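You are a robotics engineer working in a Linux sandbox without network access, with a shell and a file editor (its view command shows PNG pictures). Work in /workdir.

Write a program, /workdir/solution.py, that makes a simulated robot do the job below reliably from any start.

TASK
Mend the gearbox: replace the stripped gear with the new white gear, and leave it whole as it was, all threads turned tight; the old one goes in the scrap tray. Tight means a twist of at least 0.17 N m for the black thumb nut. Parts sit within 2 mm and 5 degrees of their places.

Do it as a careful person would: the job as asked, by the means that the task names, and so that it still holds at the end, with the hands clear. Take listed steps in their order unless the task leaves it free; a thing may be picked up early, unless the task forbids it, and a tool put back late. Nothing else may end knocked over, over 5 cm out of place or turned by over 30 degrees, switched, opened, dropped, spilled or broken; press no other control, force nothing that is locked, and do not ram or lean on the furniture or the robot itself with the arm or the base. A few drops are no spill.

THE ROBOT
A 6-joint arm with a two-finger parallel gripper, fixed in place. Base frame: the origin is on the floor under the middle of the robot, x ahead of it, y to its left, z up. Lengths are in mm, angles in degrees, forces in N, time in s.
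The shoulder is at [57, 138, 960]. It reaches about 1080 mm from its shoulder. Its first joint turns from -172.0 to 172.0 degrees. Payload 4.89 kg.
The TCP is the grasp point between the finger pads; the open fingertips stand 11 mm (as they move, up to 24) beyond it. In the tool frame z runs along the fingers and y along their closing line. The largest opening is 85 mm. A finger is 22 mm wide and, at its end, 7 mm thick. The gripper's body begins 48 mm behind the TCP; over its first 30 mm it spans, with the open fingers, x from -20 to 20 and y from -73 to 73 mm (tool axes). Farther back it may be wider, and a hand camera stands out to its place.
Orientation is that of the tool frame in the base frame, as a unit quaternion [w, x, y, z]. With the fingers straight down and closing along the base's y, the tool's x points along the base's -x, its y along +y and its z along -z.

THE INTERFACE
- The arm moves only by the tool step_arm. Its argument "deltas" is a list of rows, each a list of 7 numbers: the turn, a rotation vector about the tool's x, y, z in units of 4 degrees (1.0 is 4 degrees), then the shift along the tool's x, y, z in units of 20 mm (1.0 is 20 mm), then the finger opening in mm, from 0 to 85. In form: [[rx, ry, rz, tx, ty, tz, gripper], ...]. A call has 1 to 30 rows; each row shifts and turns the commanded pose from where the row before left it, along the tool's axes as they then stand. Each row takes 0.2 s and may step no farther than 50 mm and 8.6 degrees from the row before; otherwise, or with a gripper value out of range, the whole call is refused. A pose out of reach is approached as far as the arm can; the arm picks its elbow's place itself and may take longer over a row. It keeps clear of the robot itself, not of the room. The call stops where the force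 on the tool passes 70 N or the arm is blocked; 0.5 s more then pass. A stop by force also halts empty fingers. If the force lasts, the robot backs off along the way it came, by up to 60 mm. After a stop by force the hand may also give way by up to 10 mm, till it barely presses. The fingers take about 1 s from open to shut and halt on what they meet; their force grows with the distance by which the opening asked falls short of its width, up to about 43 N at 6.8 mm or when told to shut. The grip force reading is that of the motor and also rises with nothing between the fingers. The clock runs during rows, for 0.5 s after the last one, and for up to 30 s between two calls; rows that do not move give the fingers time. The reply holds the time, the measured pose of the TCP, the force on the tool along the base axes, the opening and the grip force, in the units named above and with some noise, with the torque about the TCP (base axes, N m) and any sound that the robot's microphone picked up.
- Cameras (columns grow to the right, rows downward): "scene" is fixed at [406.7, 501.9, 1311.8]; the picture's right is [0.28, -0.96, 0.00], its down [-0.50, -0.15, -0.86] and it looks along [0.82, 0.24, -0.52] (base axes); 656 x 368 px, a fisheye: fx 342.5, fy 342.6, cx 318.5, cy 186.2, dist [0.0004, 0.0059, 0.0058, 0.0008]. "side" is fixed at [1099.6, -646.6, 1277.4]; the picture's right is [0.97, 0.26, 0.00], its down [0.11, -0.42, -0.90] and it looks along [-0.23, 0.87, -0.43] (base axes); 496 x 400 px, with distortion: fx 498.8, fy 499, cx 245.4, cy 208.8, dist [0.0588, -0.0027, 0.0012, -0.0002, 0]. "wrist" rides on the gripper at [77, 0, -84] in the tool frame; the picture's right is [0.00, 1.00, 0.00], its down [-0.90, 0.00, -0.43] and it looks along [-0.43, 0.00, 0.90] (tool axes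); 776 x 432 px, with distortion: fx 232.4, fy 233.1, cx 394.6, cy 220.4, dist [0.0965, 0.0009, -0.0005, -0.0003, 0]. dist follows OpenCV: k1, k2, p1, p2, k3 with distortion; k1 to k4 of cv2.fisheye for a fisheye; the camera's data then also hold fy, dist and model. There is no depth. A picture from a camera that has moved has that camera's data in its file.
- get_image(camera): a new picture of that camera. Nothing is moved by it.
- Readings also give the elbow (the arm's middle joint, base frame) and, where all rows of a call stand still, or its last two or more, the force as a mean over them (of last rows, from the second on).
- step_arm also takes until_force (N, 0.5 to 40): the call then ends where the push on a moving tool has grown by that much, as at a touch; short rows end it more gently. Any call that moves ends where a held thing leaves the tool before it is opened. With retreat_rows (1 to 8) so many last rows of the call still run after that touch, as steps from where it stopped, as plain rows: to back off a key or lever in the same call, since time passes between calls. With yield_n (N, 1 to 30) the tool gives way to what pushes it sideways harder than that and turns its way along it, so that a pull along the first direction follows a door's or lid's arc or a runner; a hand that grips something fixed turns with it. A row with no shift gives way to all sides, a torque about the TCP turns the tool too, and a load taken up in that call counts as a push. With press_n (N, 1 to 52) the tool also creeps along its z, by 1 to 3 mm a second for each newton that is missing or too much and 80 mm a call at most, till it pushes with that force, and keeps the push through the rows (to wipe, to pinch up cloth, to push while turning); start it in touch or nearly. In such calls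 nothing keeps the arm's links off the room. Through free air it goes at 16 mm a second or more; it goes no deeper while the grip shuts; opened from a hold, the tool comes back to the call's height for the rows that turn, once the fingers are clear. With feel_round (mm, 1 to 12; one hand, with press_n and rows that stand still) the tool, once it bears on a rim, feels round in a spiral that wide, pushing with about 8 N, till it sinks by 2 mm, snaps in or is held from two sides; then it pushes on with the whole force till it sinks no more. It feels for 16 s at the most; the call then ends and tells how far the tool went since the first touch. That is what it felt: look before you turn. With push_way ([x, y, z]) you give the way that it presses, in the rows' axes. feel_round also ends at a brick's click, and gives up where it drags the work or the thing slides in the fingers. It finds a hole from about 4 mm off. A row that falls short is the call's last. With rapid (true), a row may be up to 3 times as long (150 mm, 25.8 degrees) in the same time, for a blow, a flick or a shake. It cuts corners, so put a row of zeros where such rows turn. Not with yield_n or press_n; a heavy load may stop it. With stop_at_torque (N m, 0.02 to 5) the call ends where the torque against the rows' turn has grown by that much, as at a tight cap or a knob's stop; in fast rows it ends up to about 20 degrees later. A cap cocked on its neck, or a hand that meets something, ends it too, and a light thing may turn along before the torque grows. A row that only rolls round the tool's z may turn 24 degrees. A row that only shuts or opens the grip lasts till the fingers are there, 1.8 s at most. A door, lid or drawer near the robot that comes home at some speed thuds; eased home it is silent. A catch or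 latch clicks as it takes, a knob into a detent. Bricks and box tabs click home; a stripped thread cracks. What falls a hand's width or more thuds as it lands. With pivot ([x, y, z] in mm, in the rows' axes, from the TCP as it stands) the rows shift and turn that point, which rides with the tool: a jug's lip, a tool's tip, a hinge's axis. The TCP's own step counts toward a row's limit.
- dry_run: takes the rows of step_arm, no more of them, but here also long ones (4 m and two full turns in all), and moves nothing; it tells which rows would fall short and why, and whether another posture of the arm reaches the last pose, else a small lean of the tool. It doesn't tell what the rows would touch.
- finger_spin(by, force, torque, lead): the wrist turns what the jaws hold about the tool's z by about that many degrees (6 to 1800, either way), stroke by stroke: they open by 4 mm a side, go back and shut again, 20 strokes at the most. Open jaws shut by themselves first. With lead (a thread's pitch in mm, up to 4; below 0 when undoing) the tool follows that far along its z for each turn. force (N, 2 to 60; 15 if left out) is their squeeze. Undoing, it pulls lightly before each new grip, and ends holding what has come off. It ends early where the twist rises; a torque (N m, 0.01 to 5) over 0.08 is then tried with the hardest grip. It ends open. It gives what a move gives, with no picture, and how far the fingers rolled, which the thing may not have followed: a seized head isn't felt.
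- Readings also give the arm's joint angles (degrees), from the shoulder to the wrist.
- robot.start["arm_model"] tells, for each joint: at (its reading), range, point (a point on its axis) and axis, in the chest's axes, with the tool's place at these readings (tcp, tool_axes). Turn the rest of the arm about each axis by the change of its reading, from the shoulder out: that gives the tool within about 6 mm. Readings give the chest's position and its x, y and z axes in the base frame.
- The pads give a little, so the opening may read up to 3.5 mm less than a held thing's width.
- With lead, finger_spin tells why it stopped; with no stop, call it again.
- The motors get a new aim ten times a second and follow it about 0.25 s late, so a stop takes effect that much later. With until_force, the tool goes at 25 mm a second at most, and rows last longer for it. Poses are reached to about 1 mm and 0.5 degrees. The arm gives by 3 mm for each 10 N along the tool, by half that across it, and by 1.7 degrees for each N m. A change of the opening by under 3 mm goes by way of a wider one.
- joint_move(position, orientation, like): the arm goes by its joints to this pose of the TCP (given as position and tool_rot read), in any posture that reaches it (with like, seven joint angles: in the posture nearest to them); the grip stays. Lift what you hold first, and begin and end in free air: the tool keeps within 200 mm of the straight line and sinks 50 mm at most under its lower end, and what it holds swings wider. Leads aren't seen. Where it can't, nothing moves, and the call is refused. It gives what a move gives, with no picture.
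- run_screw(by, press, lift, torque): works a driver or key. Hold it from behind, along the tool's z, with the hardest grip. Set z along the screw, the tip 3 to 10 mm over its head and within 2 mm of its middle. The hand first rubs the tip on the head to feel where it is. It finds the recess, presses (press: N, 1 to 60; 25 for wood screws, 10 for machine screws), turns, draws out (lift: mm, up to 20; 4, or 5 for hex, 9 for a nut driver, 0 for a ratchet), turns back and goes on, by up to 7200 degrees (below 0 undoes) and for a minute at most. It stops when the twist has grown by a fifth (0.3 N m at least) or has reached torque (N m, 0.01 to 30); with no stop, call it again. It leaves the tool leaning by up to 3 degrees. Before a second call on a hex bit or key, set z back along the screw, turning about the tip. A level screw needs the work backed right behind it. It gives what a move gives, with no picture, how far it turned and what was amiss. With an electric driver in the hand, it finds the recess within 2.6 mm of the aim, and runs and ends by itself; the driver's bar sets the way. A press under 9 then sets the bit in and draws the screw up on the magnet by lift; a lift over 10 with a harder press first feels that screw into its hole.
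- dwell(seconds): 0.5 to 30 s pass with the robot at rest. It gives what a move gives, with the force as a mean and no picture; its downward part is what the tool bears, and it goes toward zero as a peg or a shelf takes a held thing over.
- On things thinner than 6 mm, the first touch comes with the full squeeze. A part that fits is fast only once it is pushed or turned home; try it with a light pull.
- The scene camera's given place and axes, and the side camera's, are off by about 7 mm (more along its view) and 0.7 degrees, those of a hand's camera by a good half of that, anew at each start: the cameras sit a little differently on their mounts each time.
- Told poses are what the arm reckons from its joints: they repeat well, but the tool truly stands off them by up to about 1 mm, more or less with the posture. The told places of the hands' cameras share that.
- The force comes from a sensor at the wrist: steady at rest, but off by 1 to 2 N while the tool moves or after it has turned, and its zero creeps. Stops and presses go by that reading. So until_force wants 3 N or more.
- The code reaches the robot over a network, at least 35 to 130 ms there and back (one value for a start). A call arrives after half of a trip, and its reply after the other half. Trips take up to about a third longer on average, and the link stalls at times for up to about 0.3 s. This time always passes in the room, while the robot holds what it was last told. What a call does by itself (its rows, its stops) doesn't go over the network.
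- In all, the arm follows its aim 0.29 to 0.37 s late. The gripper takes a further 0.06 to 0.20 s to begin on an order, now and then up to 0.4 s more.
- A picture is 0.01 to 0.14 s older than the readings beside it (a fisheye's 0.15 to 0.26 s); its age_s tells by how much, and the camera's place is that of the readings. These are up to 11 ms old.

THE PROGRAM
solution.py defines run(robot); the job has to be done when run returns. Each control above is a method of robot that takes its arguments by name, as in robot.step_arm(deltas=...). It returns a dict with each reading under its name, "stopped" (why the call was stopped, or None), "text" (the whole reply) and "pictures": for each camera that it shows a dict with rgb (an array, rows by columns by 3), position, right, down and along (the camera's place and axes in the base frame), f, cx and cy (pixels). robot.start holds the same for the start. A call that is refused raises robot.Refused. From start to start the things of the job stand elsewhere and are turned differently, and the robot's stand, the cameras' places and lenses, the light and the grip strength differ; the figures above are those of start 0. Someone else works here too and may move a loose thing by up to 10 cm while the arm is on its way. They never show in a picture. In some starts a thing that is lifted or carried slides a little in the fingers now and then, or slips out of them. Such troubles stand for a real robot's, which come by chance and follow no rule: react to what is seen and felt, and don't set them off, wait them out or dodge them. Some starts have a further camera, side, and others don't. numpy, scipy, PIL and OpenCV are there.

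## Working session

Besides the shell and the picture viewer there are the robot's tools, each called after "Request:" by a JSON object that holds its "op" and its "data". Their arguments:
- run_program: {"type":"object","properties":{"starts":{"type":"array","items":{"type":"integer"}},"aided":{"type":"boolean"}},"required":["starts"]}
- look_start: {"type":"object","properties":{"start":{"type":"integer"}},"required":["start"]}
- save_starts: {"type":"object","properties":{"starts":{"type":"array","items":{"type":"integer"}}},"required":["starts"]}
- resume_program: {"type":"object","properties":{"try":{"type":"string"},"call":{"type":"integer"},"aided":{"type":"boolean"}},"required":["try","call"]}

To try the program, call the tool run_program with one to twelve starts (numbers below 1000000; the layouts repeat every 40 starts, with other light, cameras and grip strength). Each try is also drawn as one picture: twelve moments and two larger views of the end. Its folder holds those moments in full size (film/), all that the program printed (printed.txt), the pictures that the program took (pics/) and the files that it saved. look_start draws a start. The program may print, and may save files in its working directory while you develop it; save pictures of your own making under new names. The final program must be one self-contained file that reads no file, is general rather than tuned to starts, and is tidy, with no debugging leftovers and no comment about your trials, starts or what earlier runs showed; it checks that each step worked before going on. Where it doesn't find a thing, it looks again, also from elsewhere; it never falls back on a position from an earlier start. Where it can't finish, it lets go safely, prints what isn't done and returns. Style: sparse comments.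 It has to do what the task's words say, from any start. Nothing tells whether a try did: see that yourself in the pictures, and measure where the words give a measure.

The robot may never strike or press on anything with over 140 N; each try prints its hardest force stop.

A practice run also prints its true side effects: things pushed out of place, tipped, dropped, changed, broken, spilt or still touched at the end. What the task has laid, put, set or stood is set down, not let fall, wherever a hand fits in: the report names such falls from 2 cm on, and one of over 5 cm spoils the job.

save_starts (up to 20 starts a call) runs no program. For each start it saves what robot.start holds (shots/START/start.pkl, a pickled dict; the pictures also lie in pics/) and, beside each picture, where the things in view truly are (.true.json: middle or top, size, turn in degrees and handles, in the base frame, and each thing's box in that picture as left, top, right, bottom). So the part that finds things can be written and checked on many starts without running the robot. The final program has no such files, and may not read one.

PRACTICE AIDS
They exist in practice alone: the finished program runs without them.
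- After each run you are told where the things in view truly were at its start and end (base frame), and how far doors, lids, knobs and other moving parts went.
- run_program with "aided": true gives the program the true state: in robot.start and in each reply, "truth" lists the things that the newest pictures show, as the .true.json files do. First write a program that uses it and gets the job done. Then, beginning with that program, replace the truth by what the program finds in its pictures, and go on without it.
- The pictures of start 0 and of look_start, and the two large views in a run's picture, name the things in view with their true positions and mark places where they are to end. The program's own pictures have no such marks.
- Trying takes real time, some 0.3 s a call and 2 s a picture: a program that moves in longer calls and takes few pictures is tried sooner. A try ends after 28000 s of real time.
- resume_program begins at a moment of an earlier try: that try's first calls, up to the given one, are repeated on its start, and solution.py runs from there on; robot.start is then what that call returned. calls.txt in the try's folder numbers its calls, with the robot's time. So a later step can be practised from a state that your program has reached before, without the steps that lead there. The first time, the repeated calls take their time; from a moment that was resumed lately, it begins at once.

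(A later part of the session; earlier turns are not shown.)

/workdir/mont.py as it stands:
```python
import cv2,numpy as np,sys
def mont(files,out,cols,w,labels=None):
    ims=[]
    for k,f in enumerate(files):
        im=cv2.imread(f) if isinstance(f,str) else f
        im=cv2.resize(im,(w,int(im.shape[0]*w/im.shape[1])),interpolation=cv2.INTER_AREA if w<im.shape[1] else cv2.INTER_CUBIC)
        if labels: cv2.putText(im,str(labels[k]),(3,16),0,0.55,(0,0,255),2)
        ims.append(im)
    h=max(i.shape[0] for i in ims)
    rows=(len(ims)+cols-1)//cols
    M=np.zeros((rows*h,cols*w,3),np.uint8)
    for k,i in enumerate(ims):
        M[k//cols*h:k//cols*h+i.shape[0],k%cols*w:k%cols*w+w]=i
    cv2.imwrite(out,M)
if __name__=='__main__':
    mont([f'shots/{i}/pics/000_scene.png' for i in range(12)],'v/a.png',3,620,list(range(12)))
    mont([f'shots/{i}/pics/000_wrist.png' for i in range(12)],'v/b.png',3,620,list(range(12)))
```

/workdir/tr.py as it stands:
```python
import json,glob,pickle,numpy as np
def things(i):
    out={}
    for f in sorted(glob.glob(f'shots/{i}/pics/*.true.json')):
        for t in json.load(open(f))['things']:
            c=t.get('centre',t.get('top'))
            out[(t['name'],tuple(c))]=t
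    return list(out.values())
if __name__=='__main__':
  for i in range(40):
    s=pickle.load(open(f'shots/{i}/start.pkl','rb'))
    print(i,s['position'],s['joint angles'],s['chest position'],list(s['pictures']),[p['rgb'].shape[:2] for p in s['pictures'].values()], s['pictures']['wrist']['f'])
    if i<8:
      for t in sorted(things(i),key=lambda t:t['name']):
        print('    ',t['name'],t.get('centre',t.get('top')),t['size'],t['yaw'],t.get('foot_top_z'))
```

View /workdir/v/a.png

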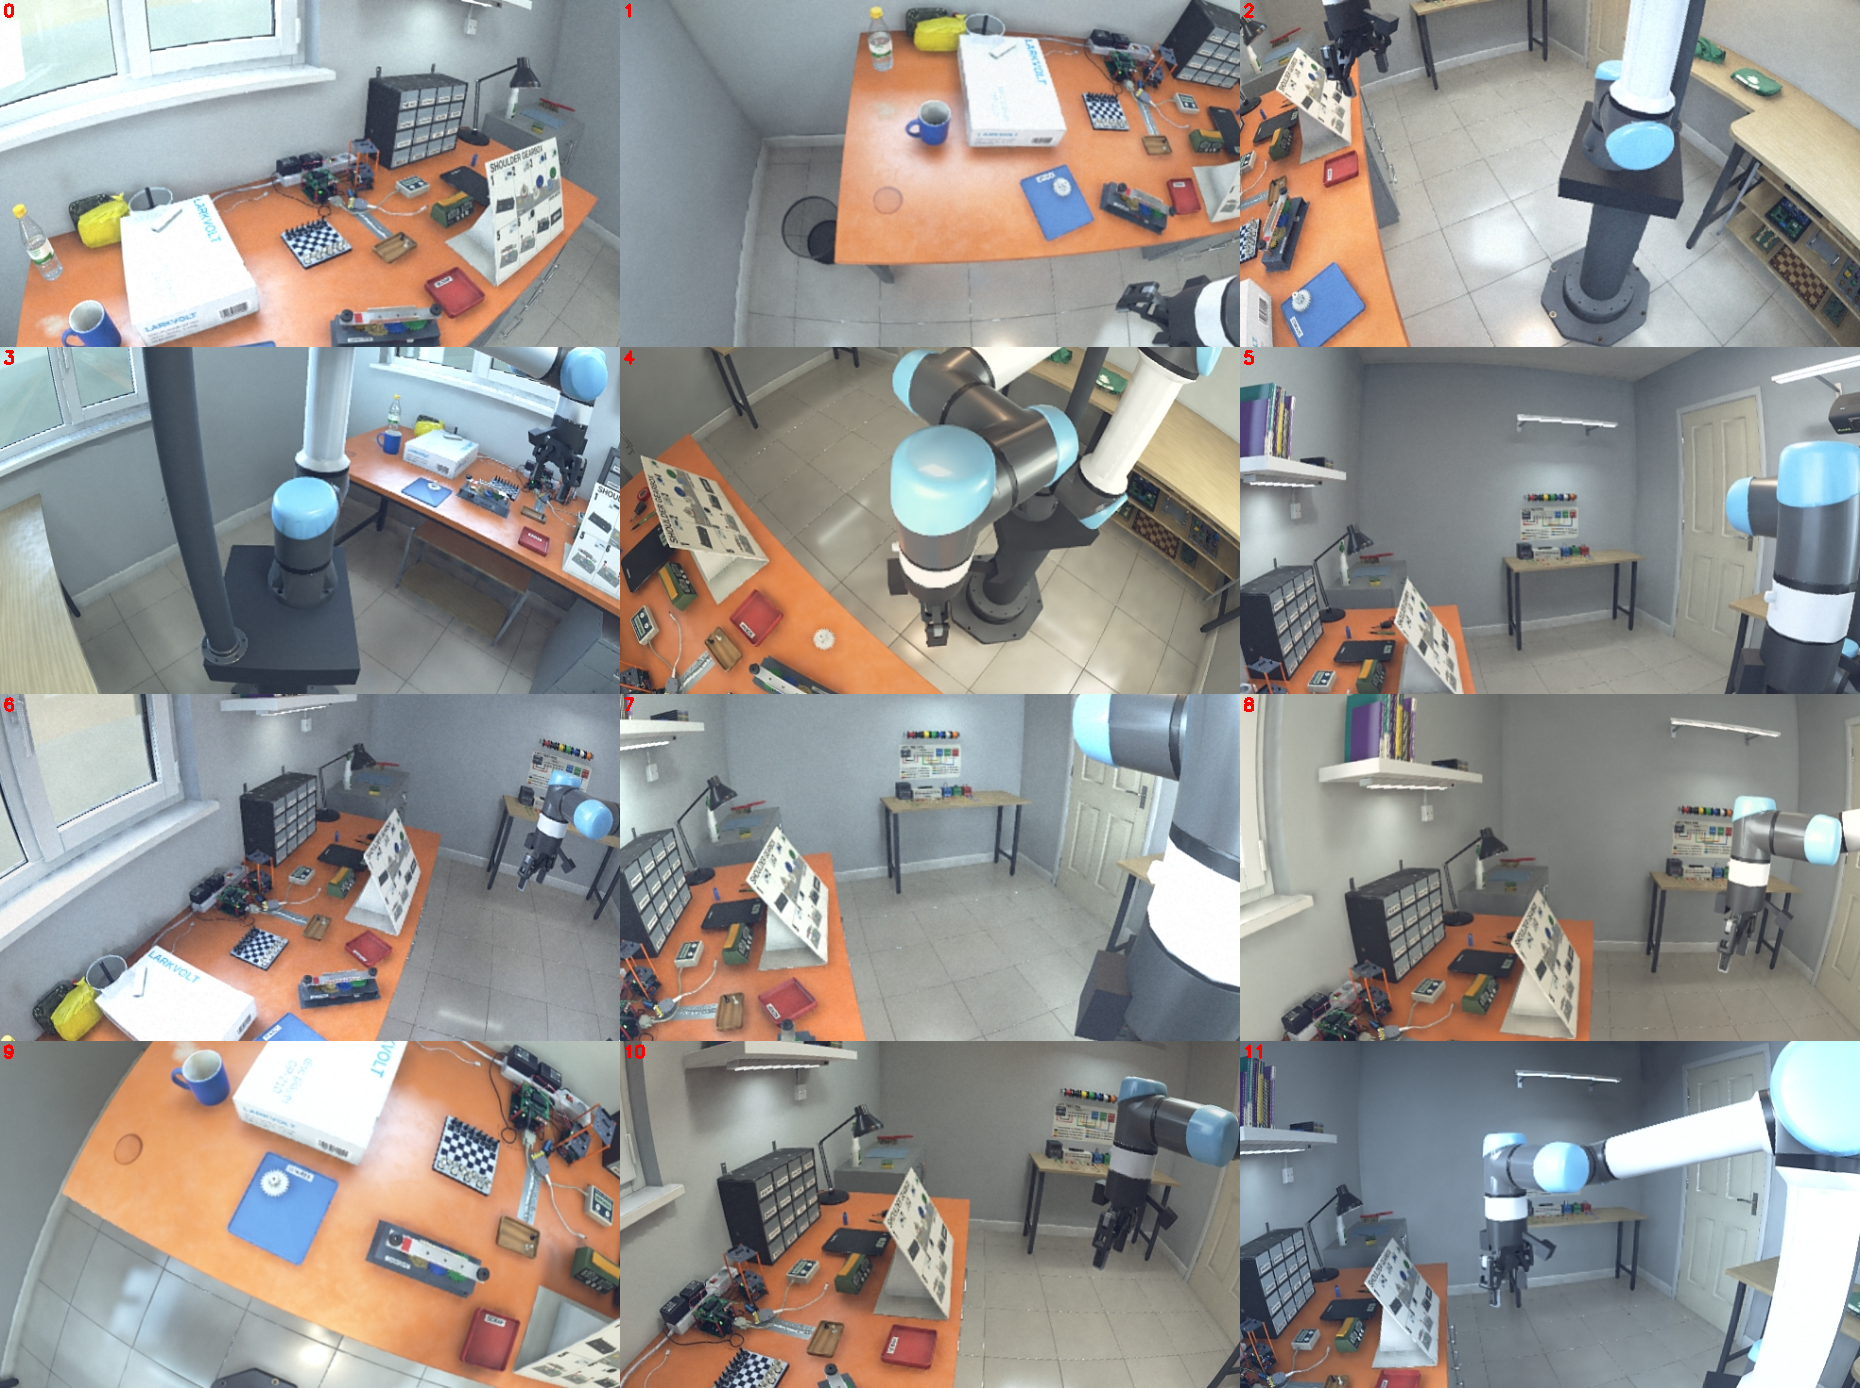

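View /workdir/v/b.png

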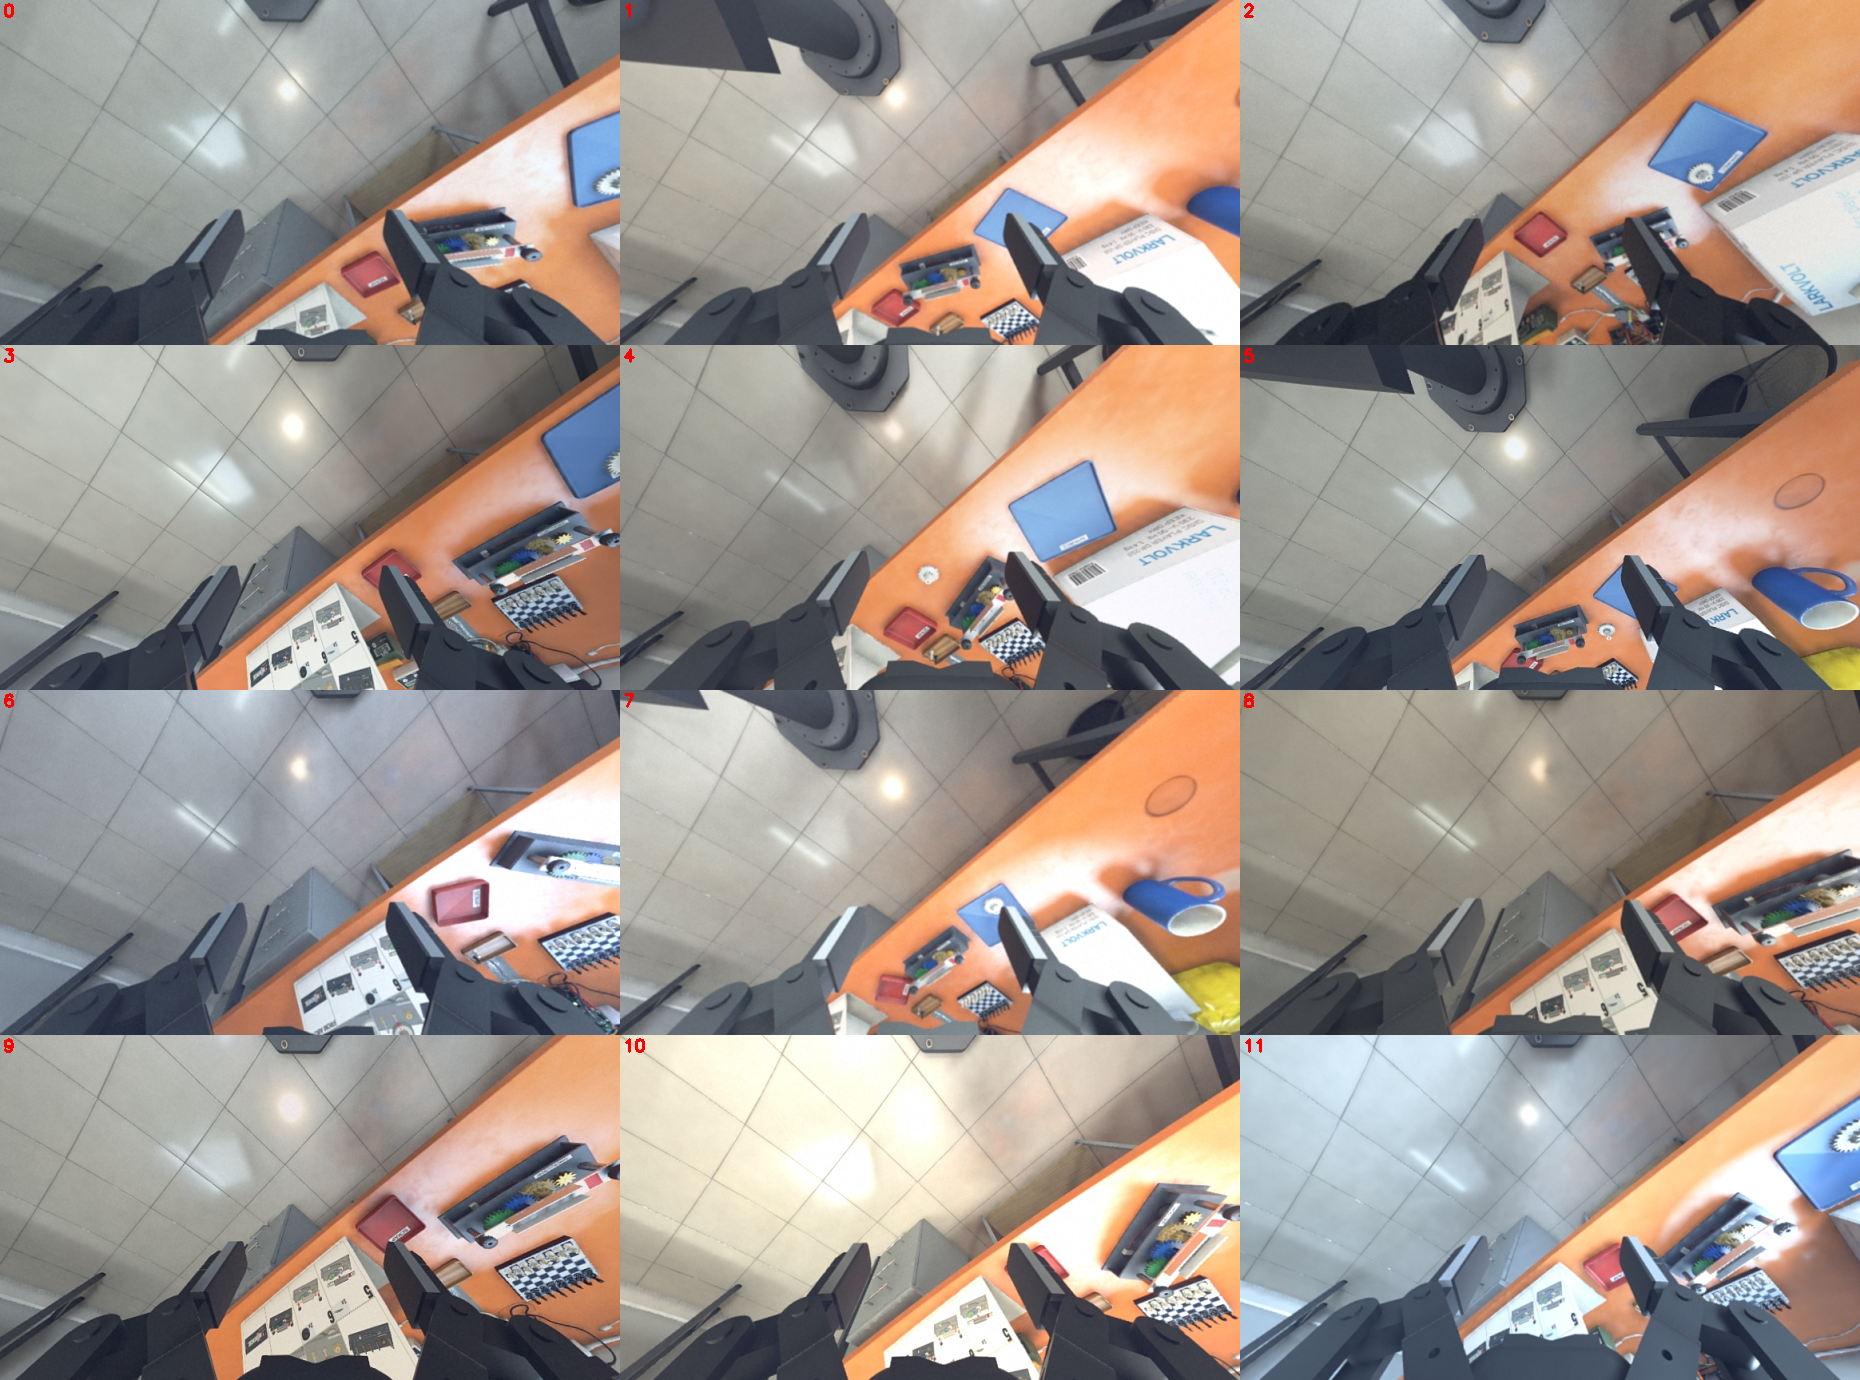

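```bash
cd /workdir; cat > st.py <<'E'
from tr import *
for i in range(40):
    T={}
    for t in things(i): T.setdefault(t['name'],t)
    def g(n):
        t=T.get(n)
        if not t: return ' '*22
        c=t.get('centre',t.get('top')); return '%4d %4d %4d y%5d |'%(*c,t['yaw'])
    print('%2d'%i,g('gearbox frame'),g('white gear'),g('tray scrap'),g('spares tray'), sorted(set(T)-{'gearbox frame','white gear','tray scrap','spares tray','scrap tray','blue gear','green gear','stripped gear','black thumb nut','gearbox cover'}))
E
python3 st.py; python3 -c "
from mont import *
mont([f'shots/{i}/pics/000_side.png' for i in range(16)],'v/a.png',4,480,list(range(16)))"
```

```text
 0  763  435  788 y  -74 |  633  661  768 y   -3 |  899  287  754 y  -52 |                        []
 1  619  412  788 y  -70 |  518  615  768 y   33 |  789  280  754 y  -44 |  480  602  754 y  -27 | []
 2  771  470  788 y  -61 |  591  590  768 y  117 |  774  222  754 y  -47 |                        []
 3  748  446  788 y  -44 |  567  541  768 y   28 |  837  199  754 y  -43 |                        []
 4  670  456  788 y  -26 |  612  330  764 y   83 |  792  280  754 y  -39 |  461  600  754 y  -55 | []
 5  740  361  788 y  -66 |  760  531  764 y  -85 |  920  263  754 y  -32 |                        []
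 6  688  399  788 y -101 |  548  595  768 y  126 |  806  252  754 y   19 |                        []
 7  730  503  788 y  -46 |  555  659  768 y  139 |  894  364  754 y  -15 |                        []
 8  740  540  788 y  -51 |  512  767  768 y -117 |  819  353  754 y  -40 |                        []
 9  626  447  788 y  -43 |  422  681  768 y -146 |  697  243  754 y  -42 |                        ['gearbox leaflet']
10  717  414  788 y   -5 |  496  557  768 y  -93 |  825  213  754 y  -47 |                        []
11  749  362  788 y  -31 |  541  498  768 y -158 |  837  164  754 y  -51 |                        []
12  591  456  788 y  -70 |  485  607  768 y  125 |  738  270  754 y   48 |  443  624  754 y  -54 | []
13  661  419  788 y  -53 |  460  661  768 y  -96 |  798  256  754 y  -50 |  502  655  754 y  -46 | []
14  751  504  788 y  -39 |  612  454  764 y  128 |  822  285  754 y  -46 |                        []
15  712  549  788 y  -24 |  492  664  768 y   89 |  728  283  754 y  -41 |                        []
16  703  479  788 y  -44 |  817  575  764 y  141 |  904  363  754 y  -42 |                        []
17  640  548  788 y  -43 |  505  505  764 y    4 |  709  332  754 y  -47 |                        []
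18  717  443  788 y  -36 |  838  498  764 y -119 |  876  320  754 y  -58 |                        []
19  648  371  788 y  -80 |  487  520  768 y  118 |  785  214  754 y -104 |  513  552  754 y  -55 | []
20  706  461  788 y  -28 |  622  646  768 y   86 |  893  354  754 y  -55 |  573  643  754 y  -51 | []
21  694  602  788 y  -61 |  503  806  768 y -179 |  798  400  754 y  -73 |                        []
22  726  438  788 y  -50 |  454  653  768 y    0 |  844  265  754 y  -51 |                        []
23  788  393  788 y  -69 |  726  603  768 y    0 |  946  282  754 y  -44 |                        []
24  705  548  788 y  -72 |  490  702  768 y  134 |  798  352  754 y  -35 |                        []
25  661  483  788 y  -75 |  509  605  768 y   -6 |  770  321  754 y  -38 |                        []
26  666  491  788 y  -43 |  722  599  764 y -133 |  799  278  754 y  -55 |                        []
27  569  412  788 y  -17 |  412  548  768 y -134 |  727  282  754 y  -72 |  417  590  754 y  -52 | []
28  600  428  788 y  -48 |  513  696  768 y  178 |  751  300  754 y  -44 |                        []
29  787  497  788 y  -47 |  633  392  764 y  -87 |  786  233  754 y  -27 |                        []
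30  680  388  788 y  -70 |  518  597  768 y -177 |  868  233  754 y  -12 |                        []
31  571  486  788 y  -48 |  410  655  768 y -167 |  727  331  754 y  -33 |                        []
32  713  436  788 y    0 |  480  555  768 y   17 |  824  290  754 y  -43 |                        []
33  701  379  788 y  -30 |  494  571  768 y  -11 |  824  220  754 y  -48 |                        []
34  774  459  788 y  -19 |  691  321  764 y  -39 |  854  213  754 y  -56 |  521  563  754 y  -60 | []
35  737  570  788 y  -45 |  593  537  764 y  -17 |  855  363  754 y  -50 |                        []
36  715  317  788 y  -59 |  552  460  768 y   90 |  893  194  754 y  -64 |                        []
37  642  474  788 y  -48 |  480  642  768 y   78 |  833  370  754 y  -29 |                        []
38  620  466  788 y   -1 |  387  570  768 y  175 |  693  259  754 y  -68 |  410  620  754 y  -35 | []
39  688  581  788 y  -46 |  426  661  768 y  113 |  573  478  754 y -168 |                        []
```

View /workdir/v/a.png

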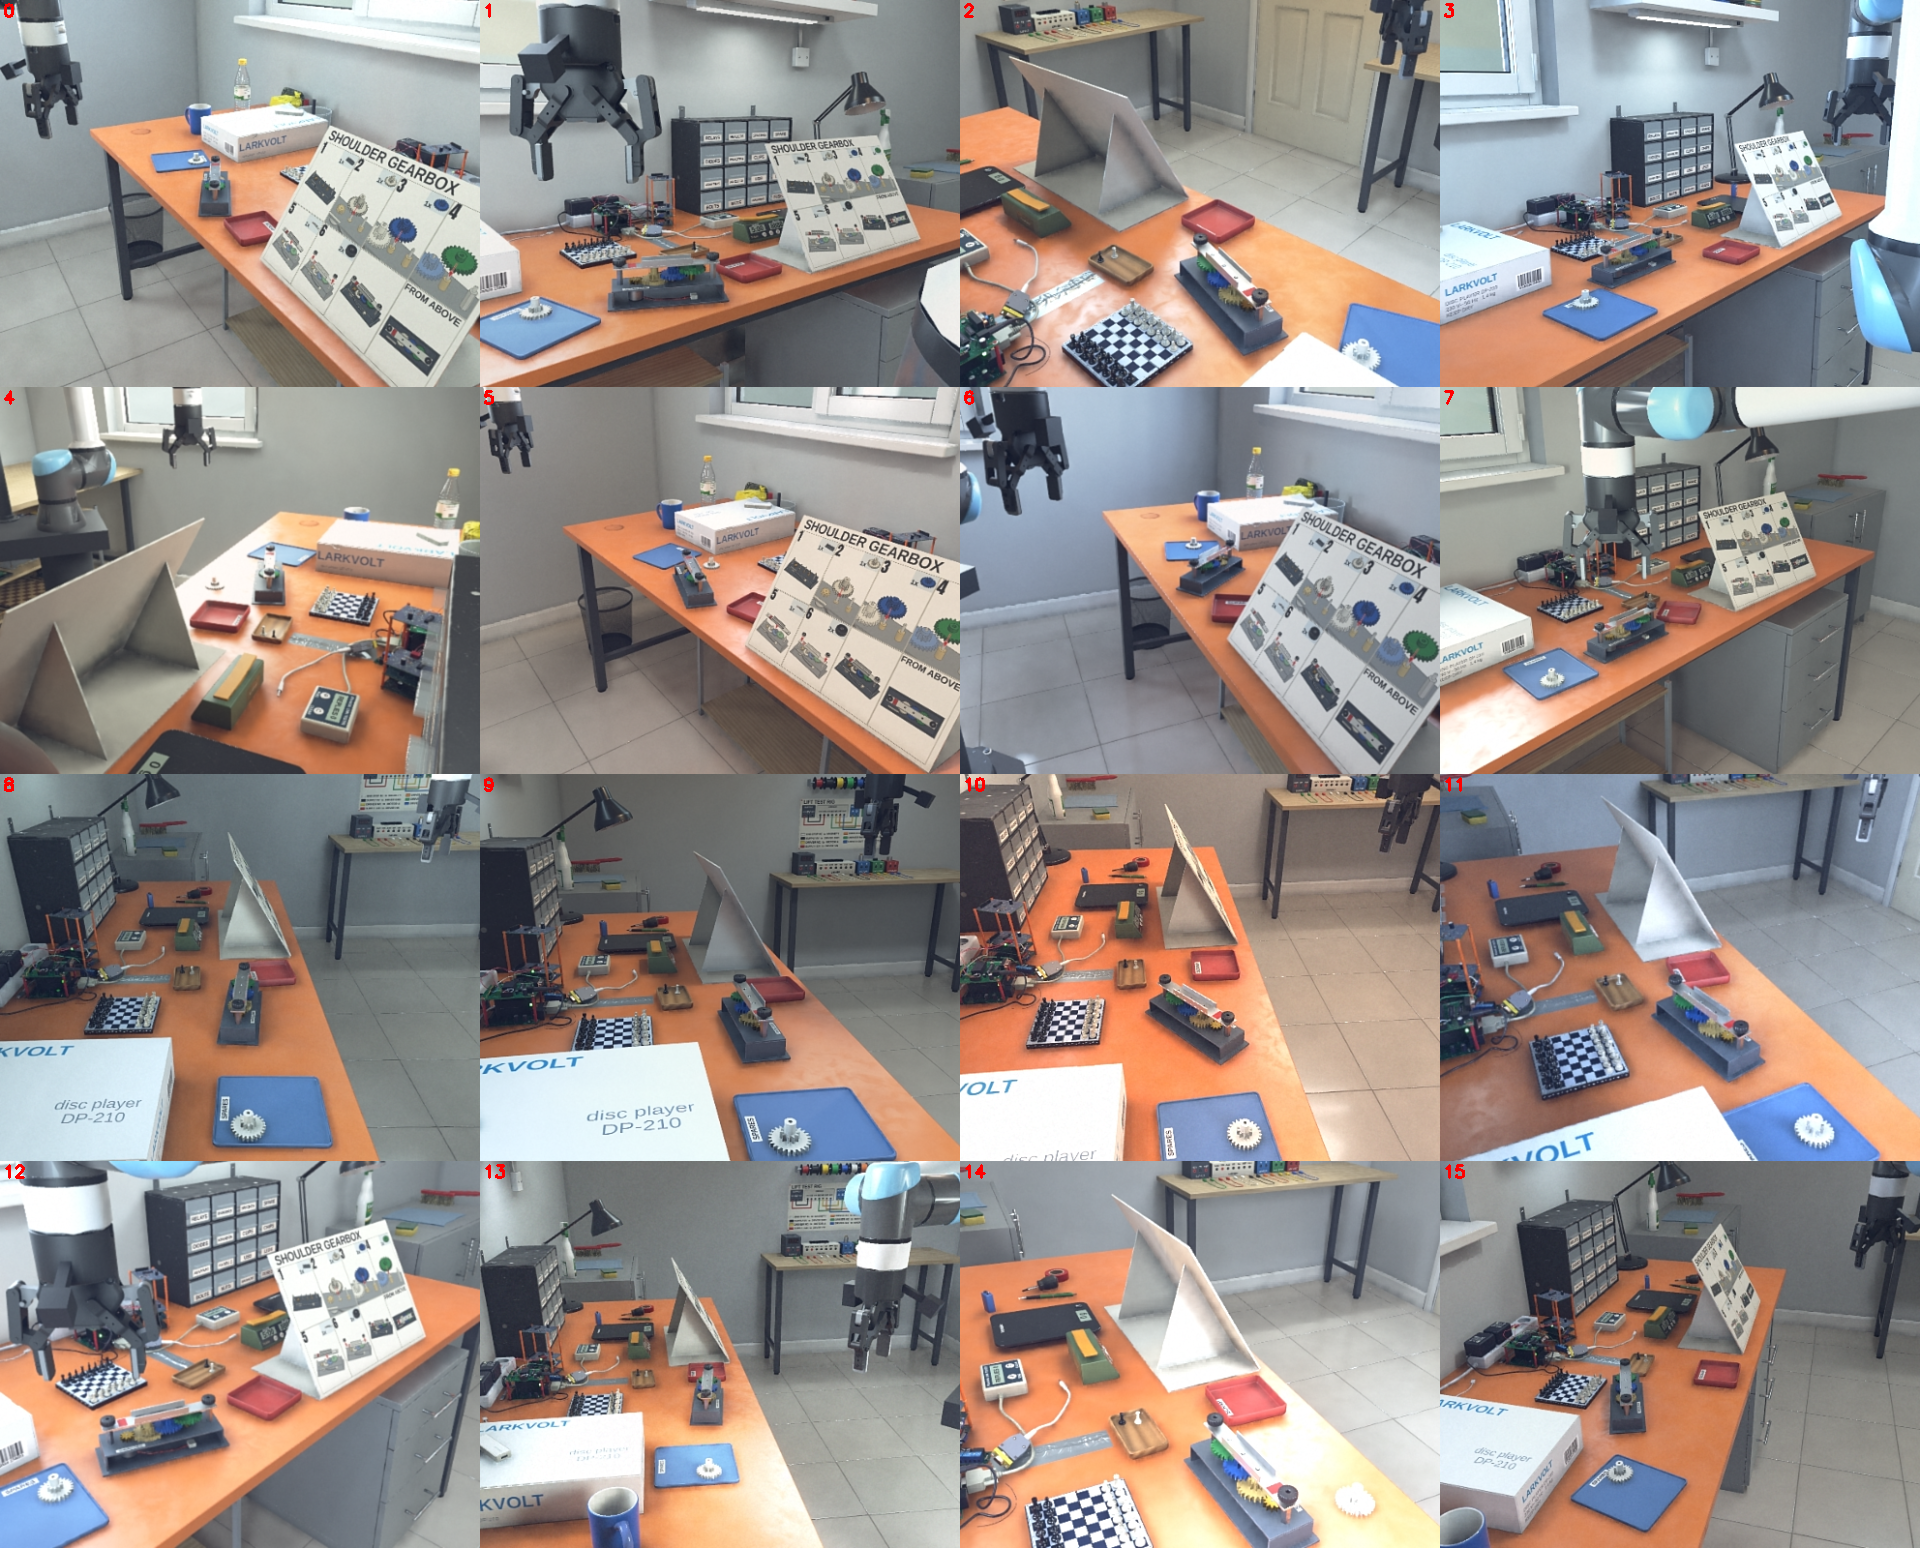

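```bash
cd /workdir; mkdir -p src; cat > src/lib0.py <<'E'
import numpy as np, cv2, pickle
from scipy.spatial.transform import Rotation as Rot

def quat_R(q):
    return Rot.from_quat([q[1], q[2], q[3], q[0]]).as_matrix()

def down(yaw, pitch=0.0):
    """Fingers down; yaw is the heading of the tool's -x."""
    return Rot.from_euler('z', yaw, degrees=True).as_matrix() @ np.diag([-1.0, 1.0, -1.0]) @ Rot.from_euler('y', pitch, degrees=True).as_matrix()

class Arm:
    def __init__(s, robot):
        s.r = robot; s.last = robot.start; s.grip = 85.0; s.n=0
    @property
    def p(s): return np.array(s.last['position'], float)
    @property
    def R(s): return quat_R(s.last['tool_rot'])
    def rows(s, p, R, step=40, turn=8, n=None):
        p0, R0 = s.p, s.R
        rv = Rot.from_matrix(R0.T @ R).as_rotvec()
        d = np.asarray(p, float) - p0
        n = n or max(1, int(np.ceil(max(np.linalg.norm(d) / step, np.degrees(np.linalg.norm(rv)) / turn))))
        out = []
        for k in range(n):
            Rk = R0 @ Rot.from_rotvec(rv * k / n).as_matrix()
            out.append([*(np.degrees(rv) / n / 4), *(Rk.T @ d / n / 20), s.grip])
        return [[float(v) for v in r] for r in out]
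    def step(s, rows, **kw):
        for i in range(0, len(rows), 30):
            s.last = s.r.step_arm(deltas=rows[i:i + 30], **kw)
            if s.last['stopped']: break
        return s.last
    def move(s, p, R=None, step=40, turn=8, **kw):
        return s.step(s.rows(p, s.R if R is None else R, step, turn), **kw)
    def jaws(s, w, n=1, **kw):
        s.grip = float(w)
        return s.step([[0, 0, 0, 0, 0, 0, s.grip]] * n, **kw)
    def show(s, tag=''):
        l = s.last
        e = Rot.from_matrix(s.R @ np.diag([-1.0, 1, -1])).as_euler('ZYX', degrees=True)
        print(tag, 't', l['time_s'], l['position'], np.round(e, 2), 'F', l['contact_force'], 'T', l['ft_torque'], 'o', l['opening'], l['grasp_force'], l['stopped'])
    def pic(s, name, cam='wrist'):
        r = s.r.get_image(camera=cam)
        pickle.dump(r, open(name + '.pkl', 'wb'))
        return r
E
cat src/lib0.py > solution.py; cat >> solution.py <<'E'
def run(robot):
    a = Arm(robot)
    print(robot.start.get('truth'))
    c = np.array([763, 435, 0.]); yaw = -74
    a.move([700, 400, 1050], down(35)); a.show('over'); print(a.last.keys(), a.last['text'], a.last.get('pictures', {}).keys())
    r=a.pic('p0'); print(r.keys(), r['text'], r.get('truth'))
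    a.move(c + [0, 0, 900], down(yaw + 90)); a.show(); a.pic('p1')
    a.move(c + [0, 0, 855], down(yaw + 90)); a.show(); a.pic('p2')
    a.move(c + [0, 0, 855], down(yaw + 90)); a.show()
    n = np.array([np.cos(np.radians(yaw + 90)), np.sin(np.radians(yaw + 90)), 0])
    u = np.array([np.cos(np.radians(yaw)), np.sin(np.radians(yaw)), 0])
    a.move(c + n * 70 + [0, 0, 860], down(yaw + 90)); a.show(); a.pic('p3')
    a.move(c + n * 70 + [0, 0, 830], down(yaw + 90)); a.show(); a.pic('p4')
    a.move(c + n * 70 + [0, 0, 900], down(yaw + 90))
    a.move(c - n * 60 + [0, 0, 900], down(yaw + 90, -25))
    a.move(c - n * 30 + [0, 0, 850], down(yaw + 90, -45)); a.show(); a.pic('p5')
    a.move(c - n * 45 + [0, 0, 825], down(yaw + 90, -45)); a.show(); a.pic('p6')
    a.move(c - n * 45 -u*70+ [0, 0, 825], down(yaw + 90, -45)); a.show(); a.pic('p7')
    a.move(c - n * 45 +u*70+ [0, 0, 825], down(yaw + 90, -45)); a.show(); a.pic('p8')
    a.pic('p9','side')
    a.move(c - n * 60 + [0, 0, 950], down(yaw + 90, -25))
    a.move([633,661,900], down(35)); a.move([633,661,800], down(35)); a.show(); a.pic('p10')
    a.move([633,661,1000], down(35))
    a.move([860,-20,1000], down(35,-35)); a.show(); a.pic('p11'); a.pic('p12','side')
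E
python3 - <<'E'
from tr import *
for t in things(9):
    if 'leaf' in t['name']: print(t)
E
```

```text
{'name': 'gearbox leaflet', 'centre': [946.0, 70.0, 883.0], 'size': [420.0, 193.0, 265.0], 'yaw': -44.0, 'tilt': 0, 'foot_top_z': [750.0, 1015.0], 'box': [297, 251, 527, 452]}
```

Request:
{"op": "run_program", "data": {"starts": [0], "aided": true}}

```text
start 0: the program ran to its end; ended at 28 s after 30 calls; force stops 0; side effects: none; picture: runs/004_start0/film.png
truly, at the start (base frame, mm): gearbox frame middle [763.0, 435.0, 788.0], turned -74.0 degrees; gearbox cover middle [763.0, 435.0, 824.0], turned -74.0 degrees; white gear middle [633.0, 661.0, 768.0], turned -3.0 degrees; blue gear middle [766.0, 424.0, 805.0], turned -74.0 degrees; green gear middle [775.0, 391.0, 809.0], turned -74.0 degrees; black thumb nut middle [739.0, 517.0, 826.0], turned -74.0 degrees; black thumb nut middle [786.0, 353.0, 826.0], turned -74.0 degrees; stripped gear middle [758.0, 458.0, 801.0], turned -74.0 degrees; tray scrap top [899.0, 287.0, 754.0], turned -52.0 degrees
truly, at the end (base frame, mm): gearbox frame middle [763.0, 435.0, 788.0], turned -74.0 degrees; gearbox cover middle [763.0, 435.0, 824.0], turned -74.0 degrees; white gear middle [633.0, 661.0, 768.0], turned -3.0 degrees; blue gear middle [766.0, 424.0, 805.0], turned -74.0 degrees; green gear middle [775.0, 391.0, 809.0], turned -74.0 degrees; black thumb nut middle [739.0, 517.0, 826.0], turned -74.0 degrees; black thumb nut middle [786.0, 353.0, 826.0], turned -74.0 degrees; stripped gear middle [758.0, 458.0, 801.0], turned -74.0 degrees; tray scrap top [899.0, 287.0, 754.0], turned -52.0 degrees; gearbox leaflet middle [1149.0, 79.0, 883.0], turned -48.0 degrees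; scrap tray middle [899.0, 287.0, 760.0], turned -52.0 degrees
truly, parts that move: carton lid turns from 0 (shut) to 150 (open) degrees: -0 at the start, -0 to -0 on the way, -0 at the end
, 13.0], 'yaw': -74.0, 'tilt': 0, 'foot_top_z': [820.0, 833.0]}, {'name': 'stripped gear', 'centre': [758.0, 458.0, 801.0], 'size': [51.0, 47.0, 29.0], 'yaw': -74.0, 'tilt': 0, 'foot_top_z': [787.0, 816.0]}, {'name': 'tray scrap', 'top': [899.0, 287.0, 754.0], 'size': [104.0, 104.0], 'yaw': -52.0}, {'name': 'scrap tray', 'centre': [899.0, 287.0, 760.0], 'size': [110.0, 110.0, 20.0], 'yaw': -52.0, 'tilt': 0, 'foot_top_z': [750.0, 770.0]}, {'name': 'spares tray', 'centre': [582.0, 661.0, 754.0], 'size': [150.0, 170.0, 8.0], 'yaw': -59.0, 'tilt': 0, 'foot_top_z': [750.0, 758.0]}, {'name': 'white knight', 'centre': [924.0, 625.0, 770.0], 'size': [12.0, 12.0, 19.0], 'yaw': 59.0, 'tilt': 0, 'foot_top_z': [761.0, 780.0]}, {'name': 'white rook', 'centre': [913.0, 636.0, 770.0], 'size': [12.0, 12.0, 18.0], 'yaw': -16.0, 'tilt': 0, 'foot_top_z': [761.0, 779.0]}, {'name': 'white queen', 'centre': [946.0, 604.0, 772.0], 'size': [12.0, 12.0, 22.0], 'yaw': -33.0, 'tilt': 0, 'foot_top_z': [761.0, 782.0]}, {'name': 'white bishop', 'centre': [935.0, 615.0, 771.0], 'size': [12.0, 12.0, 20.0], 'yaw': -16.0, 'tilt': 0, 'foot_top_z': [761.0, 781.0]}, {'name': 'white king', 'centre': [957.0, 593.0, 773.0], 'size': [12.0, 12.0, 24.0], 'yaw': -45.0, 'tilt': 0, 'foot_top_z': [761.0, 785.0]}]
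 t 4.2 [763.7, 434.9, 901.0] [15.87 -0.23 -0.03] F [0.3, 0.4, 0.2] T [-0.03, 0.03, 0.0] o 85.2 0.1 None
 t 5.3 [762.4, 434.5, 855.1] [15.87  0.21  0.15] F [0.2, 0.9, -0.1] T [-0.1, 0.02, 0.01] o 85.2 0.0 None
 t 6.3 [763.3, 435.6, 854.6] [15.87  0.21  0.15] F [-0.4, 0.1, -0.2] T [0.01, -0.06, 0.01] o 85.2 0.1 None
 t 7.6 [830.4, 454.4, 860.4] [16.44 -0.24  0.08] F [-0.2, 0.3, -0.3] T [-0.04, -0.03, 0.0] o 85.2 0.0 None
 t 8.6 [829.6, 454.4, 830.4] [15.87 -0.29 -0.39] F [-0.2, -0.1, -0.1] T [0.03, -0.02, -0.02] o 85.2 0.1 None
 t 13.0 [734.2, 426.2, 850.4] [ 15.89 -44.75   0.05] F [0.2, 0.7, -0.6] T [-0.06, -0.04, -0.01] o 85.2 0.0 None
 t 13.9 [719.8, 423.1, 824.2] [ 1.605e+01 -4.526e+01  3.000e-02] F [0.4, 1.1, -1.0] T [-0.08, -0.05, -0.05] o 85.2 0.2 None
 t 15.2 [699.9, 489.9, 825.2] [ 16.02 -45.11   0.06] F [0.5, 0.7, -1.0] T [-0.04, -0.06, -0.03] o 85.2 0.0 None
 t 16.7 [739.2, 355.9, 824.7] [ 16.12 -44.64   0.09] F [0.4, 1.5, -1.1] T [-0.13, -0.04, -0.12] o 85.2 0.0 None
 t 21.9 [633.2, 661.5, 799.8] [35.02  0.    0.  ] F [-0.1, 1.5, -0.3] T [-0.16, -0.04, 0.0] o 85.2 0.1 None
 t 28.2 [858.9, -20.7, 999.8] [ 35.15 -34.62   0.27] F [0.3, 1.8, -1.6] T [-0.11, -0.05, -0.11] o 85.2 0.1 None
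```

```bash
cd /workdir; ls runs/004_start0 runs/004_start0/pics; cat runs/004_start0/calls.txt | cut -c1-150 | head; sed -n 2,16p runs/004_start0/printed.txt | cut -c1-400; python3 - <<'E'
from mont import *
import pickle
def L(n):
    r=pickle.load(open(f'runs/004_start0/{n}.pkl','rb')); return list(r['pictures'].values())[0]['rgb'][:,:,::-1].copy()
mont([L(f'p{i}') for i in (0,1,2,3,4,5)],'v/a.png',2,970)
mont([L(f'p{i}') for i in (6,7,8,10,11)],'v/b.png',2,970)
E
```

```text
runs/004_start0:
calls.txt
film
film.png
p0.pkl
p1.pkl
p10.pkl
p11.pkl
p12.pkl
p2.pkl
p3.pkl
p4.pkl
p5.pkl
p6.pkl
p7.pkl
p8.pkl
p9.pkl
pics
printed.txt
solution.py

runs/004_start0/pics:
000_scene.json
000_scene.png
000_side.json
000_side.png
000_wrist.json
000_wrist.png
002_wrist.json
002_wrist.png
004_wrist.json
004_wrist.png
007_wrist.json
007_wrist.png
010_wrist.json
010_wrist.png
012_wrist.json
012_wrist.png
017_wrist.json
017_wrist.png
019_wrist.json
019_wrist.png
021_wrist.json
021_wrist.png
024_wrist.json
024_wrist.png
025_side.json
025_side.png
030_wrist.json
030_wrist.png
034_wrist.json
034_wrist.png
035_side.json
035_side.png
1 2.4 s step_arm
2 2.4 s get_image
3 4.2 s step_arm
4 4.2 s get_image
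5 5.3 s step_arm
6 5.4 s get_image
7 6.3 s step_arm
8 7.6 s step_arm
9 7.6 s get_image
10 8.6 s step_arm
over t 2.4 [699.9, 399.7, 1049.6] [35.02  0.18 -0.18] F [0.3, 0.6, -0.3] T [-0.05, 0.04, -0.02] o 85.2 0.1 None
dict_keys(['stopped', 'text', 'time_s', 'position', 'tool_rot', 'contact_force', 'ft_torque', 'opening', 'grasp_force', 'joint angles', 'elbow', "joints allow a turn about the tool's z of", 'chest position', 'chest axes', 'truth', 'pictures']) time_s: 2.4
position: [699.9, 399.7, 1049.6]
tool_rot: [-0.001, -0.301, 0.954, -0.002]
contact_force: [0.3, 0.6, -0.3]
ft_torque: [-0.05, 0.04, -0.02]
opening: 85.2
grasp_force: 0.1
joint angles: [21.8, 36.2, 0.0, 55.3, 91.4, 90.2, -13.2]
elbow: [291.0, 100.0, 1303.2]
joints allow a turn about the tool's z of: [180.0, -160.0]
chest position: [-0.0, 0.2, 959.9]
chest axes: [[1.0, 0.0, 0.0], [0.0, 1.0, -0.0001], [0.0, 0.0001, 1.0]] dict_keys([])
dict_keys(['stopped', 'text', 'taken', 'truth', 'pictures']) taken [{'name': 'gearbox frame', 'centre': [763.0, 435.0, 788.0], 'size': [216.0, 80.0, 76.0], 'yaw': -74.0, 'tilt': 0, 'foot_top_z': [750.0, 826.0]}, {'name': 'gearbox cover', 'centre': [763.0, 435.0, 824.0], 'size': [192.0, 26.0, 14.0], 'yaw': -74.0, 'tilt': 0, 'foot_top_z': [817.0, 831.0]}, {'name': 'white gear', 'centre': [633.0, 661
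 t 4.2 [763.7, 434.9, 901.0] [15.87 -0.23 -0.03] F [0.3, 0.4, 0.2] T [-0.03, 0.03, 0.0] o 85.2 0.1 None
```

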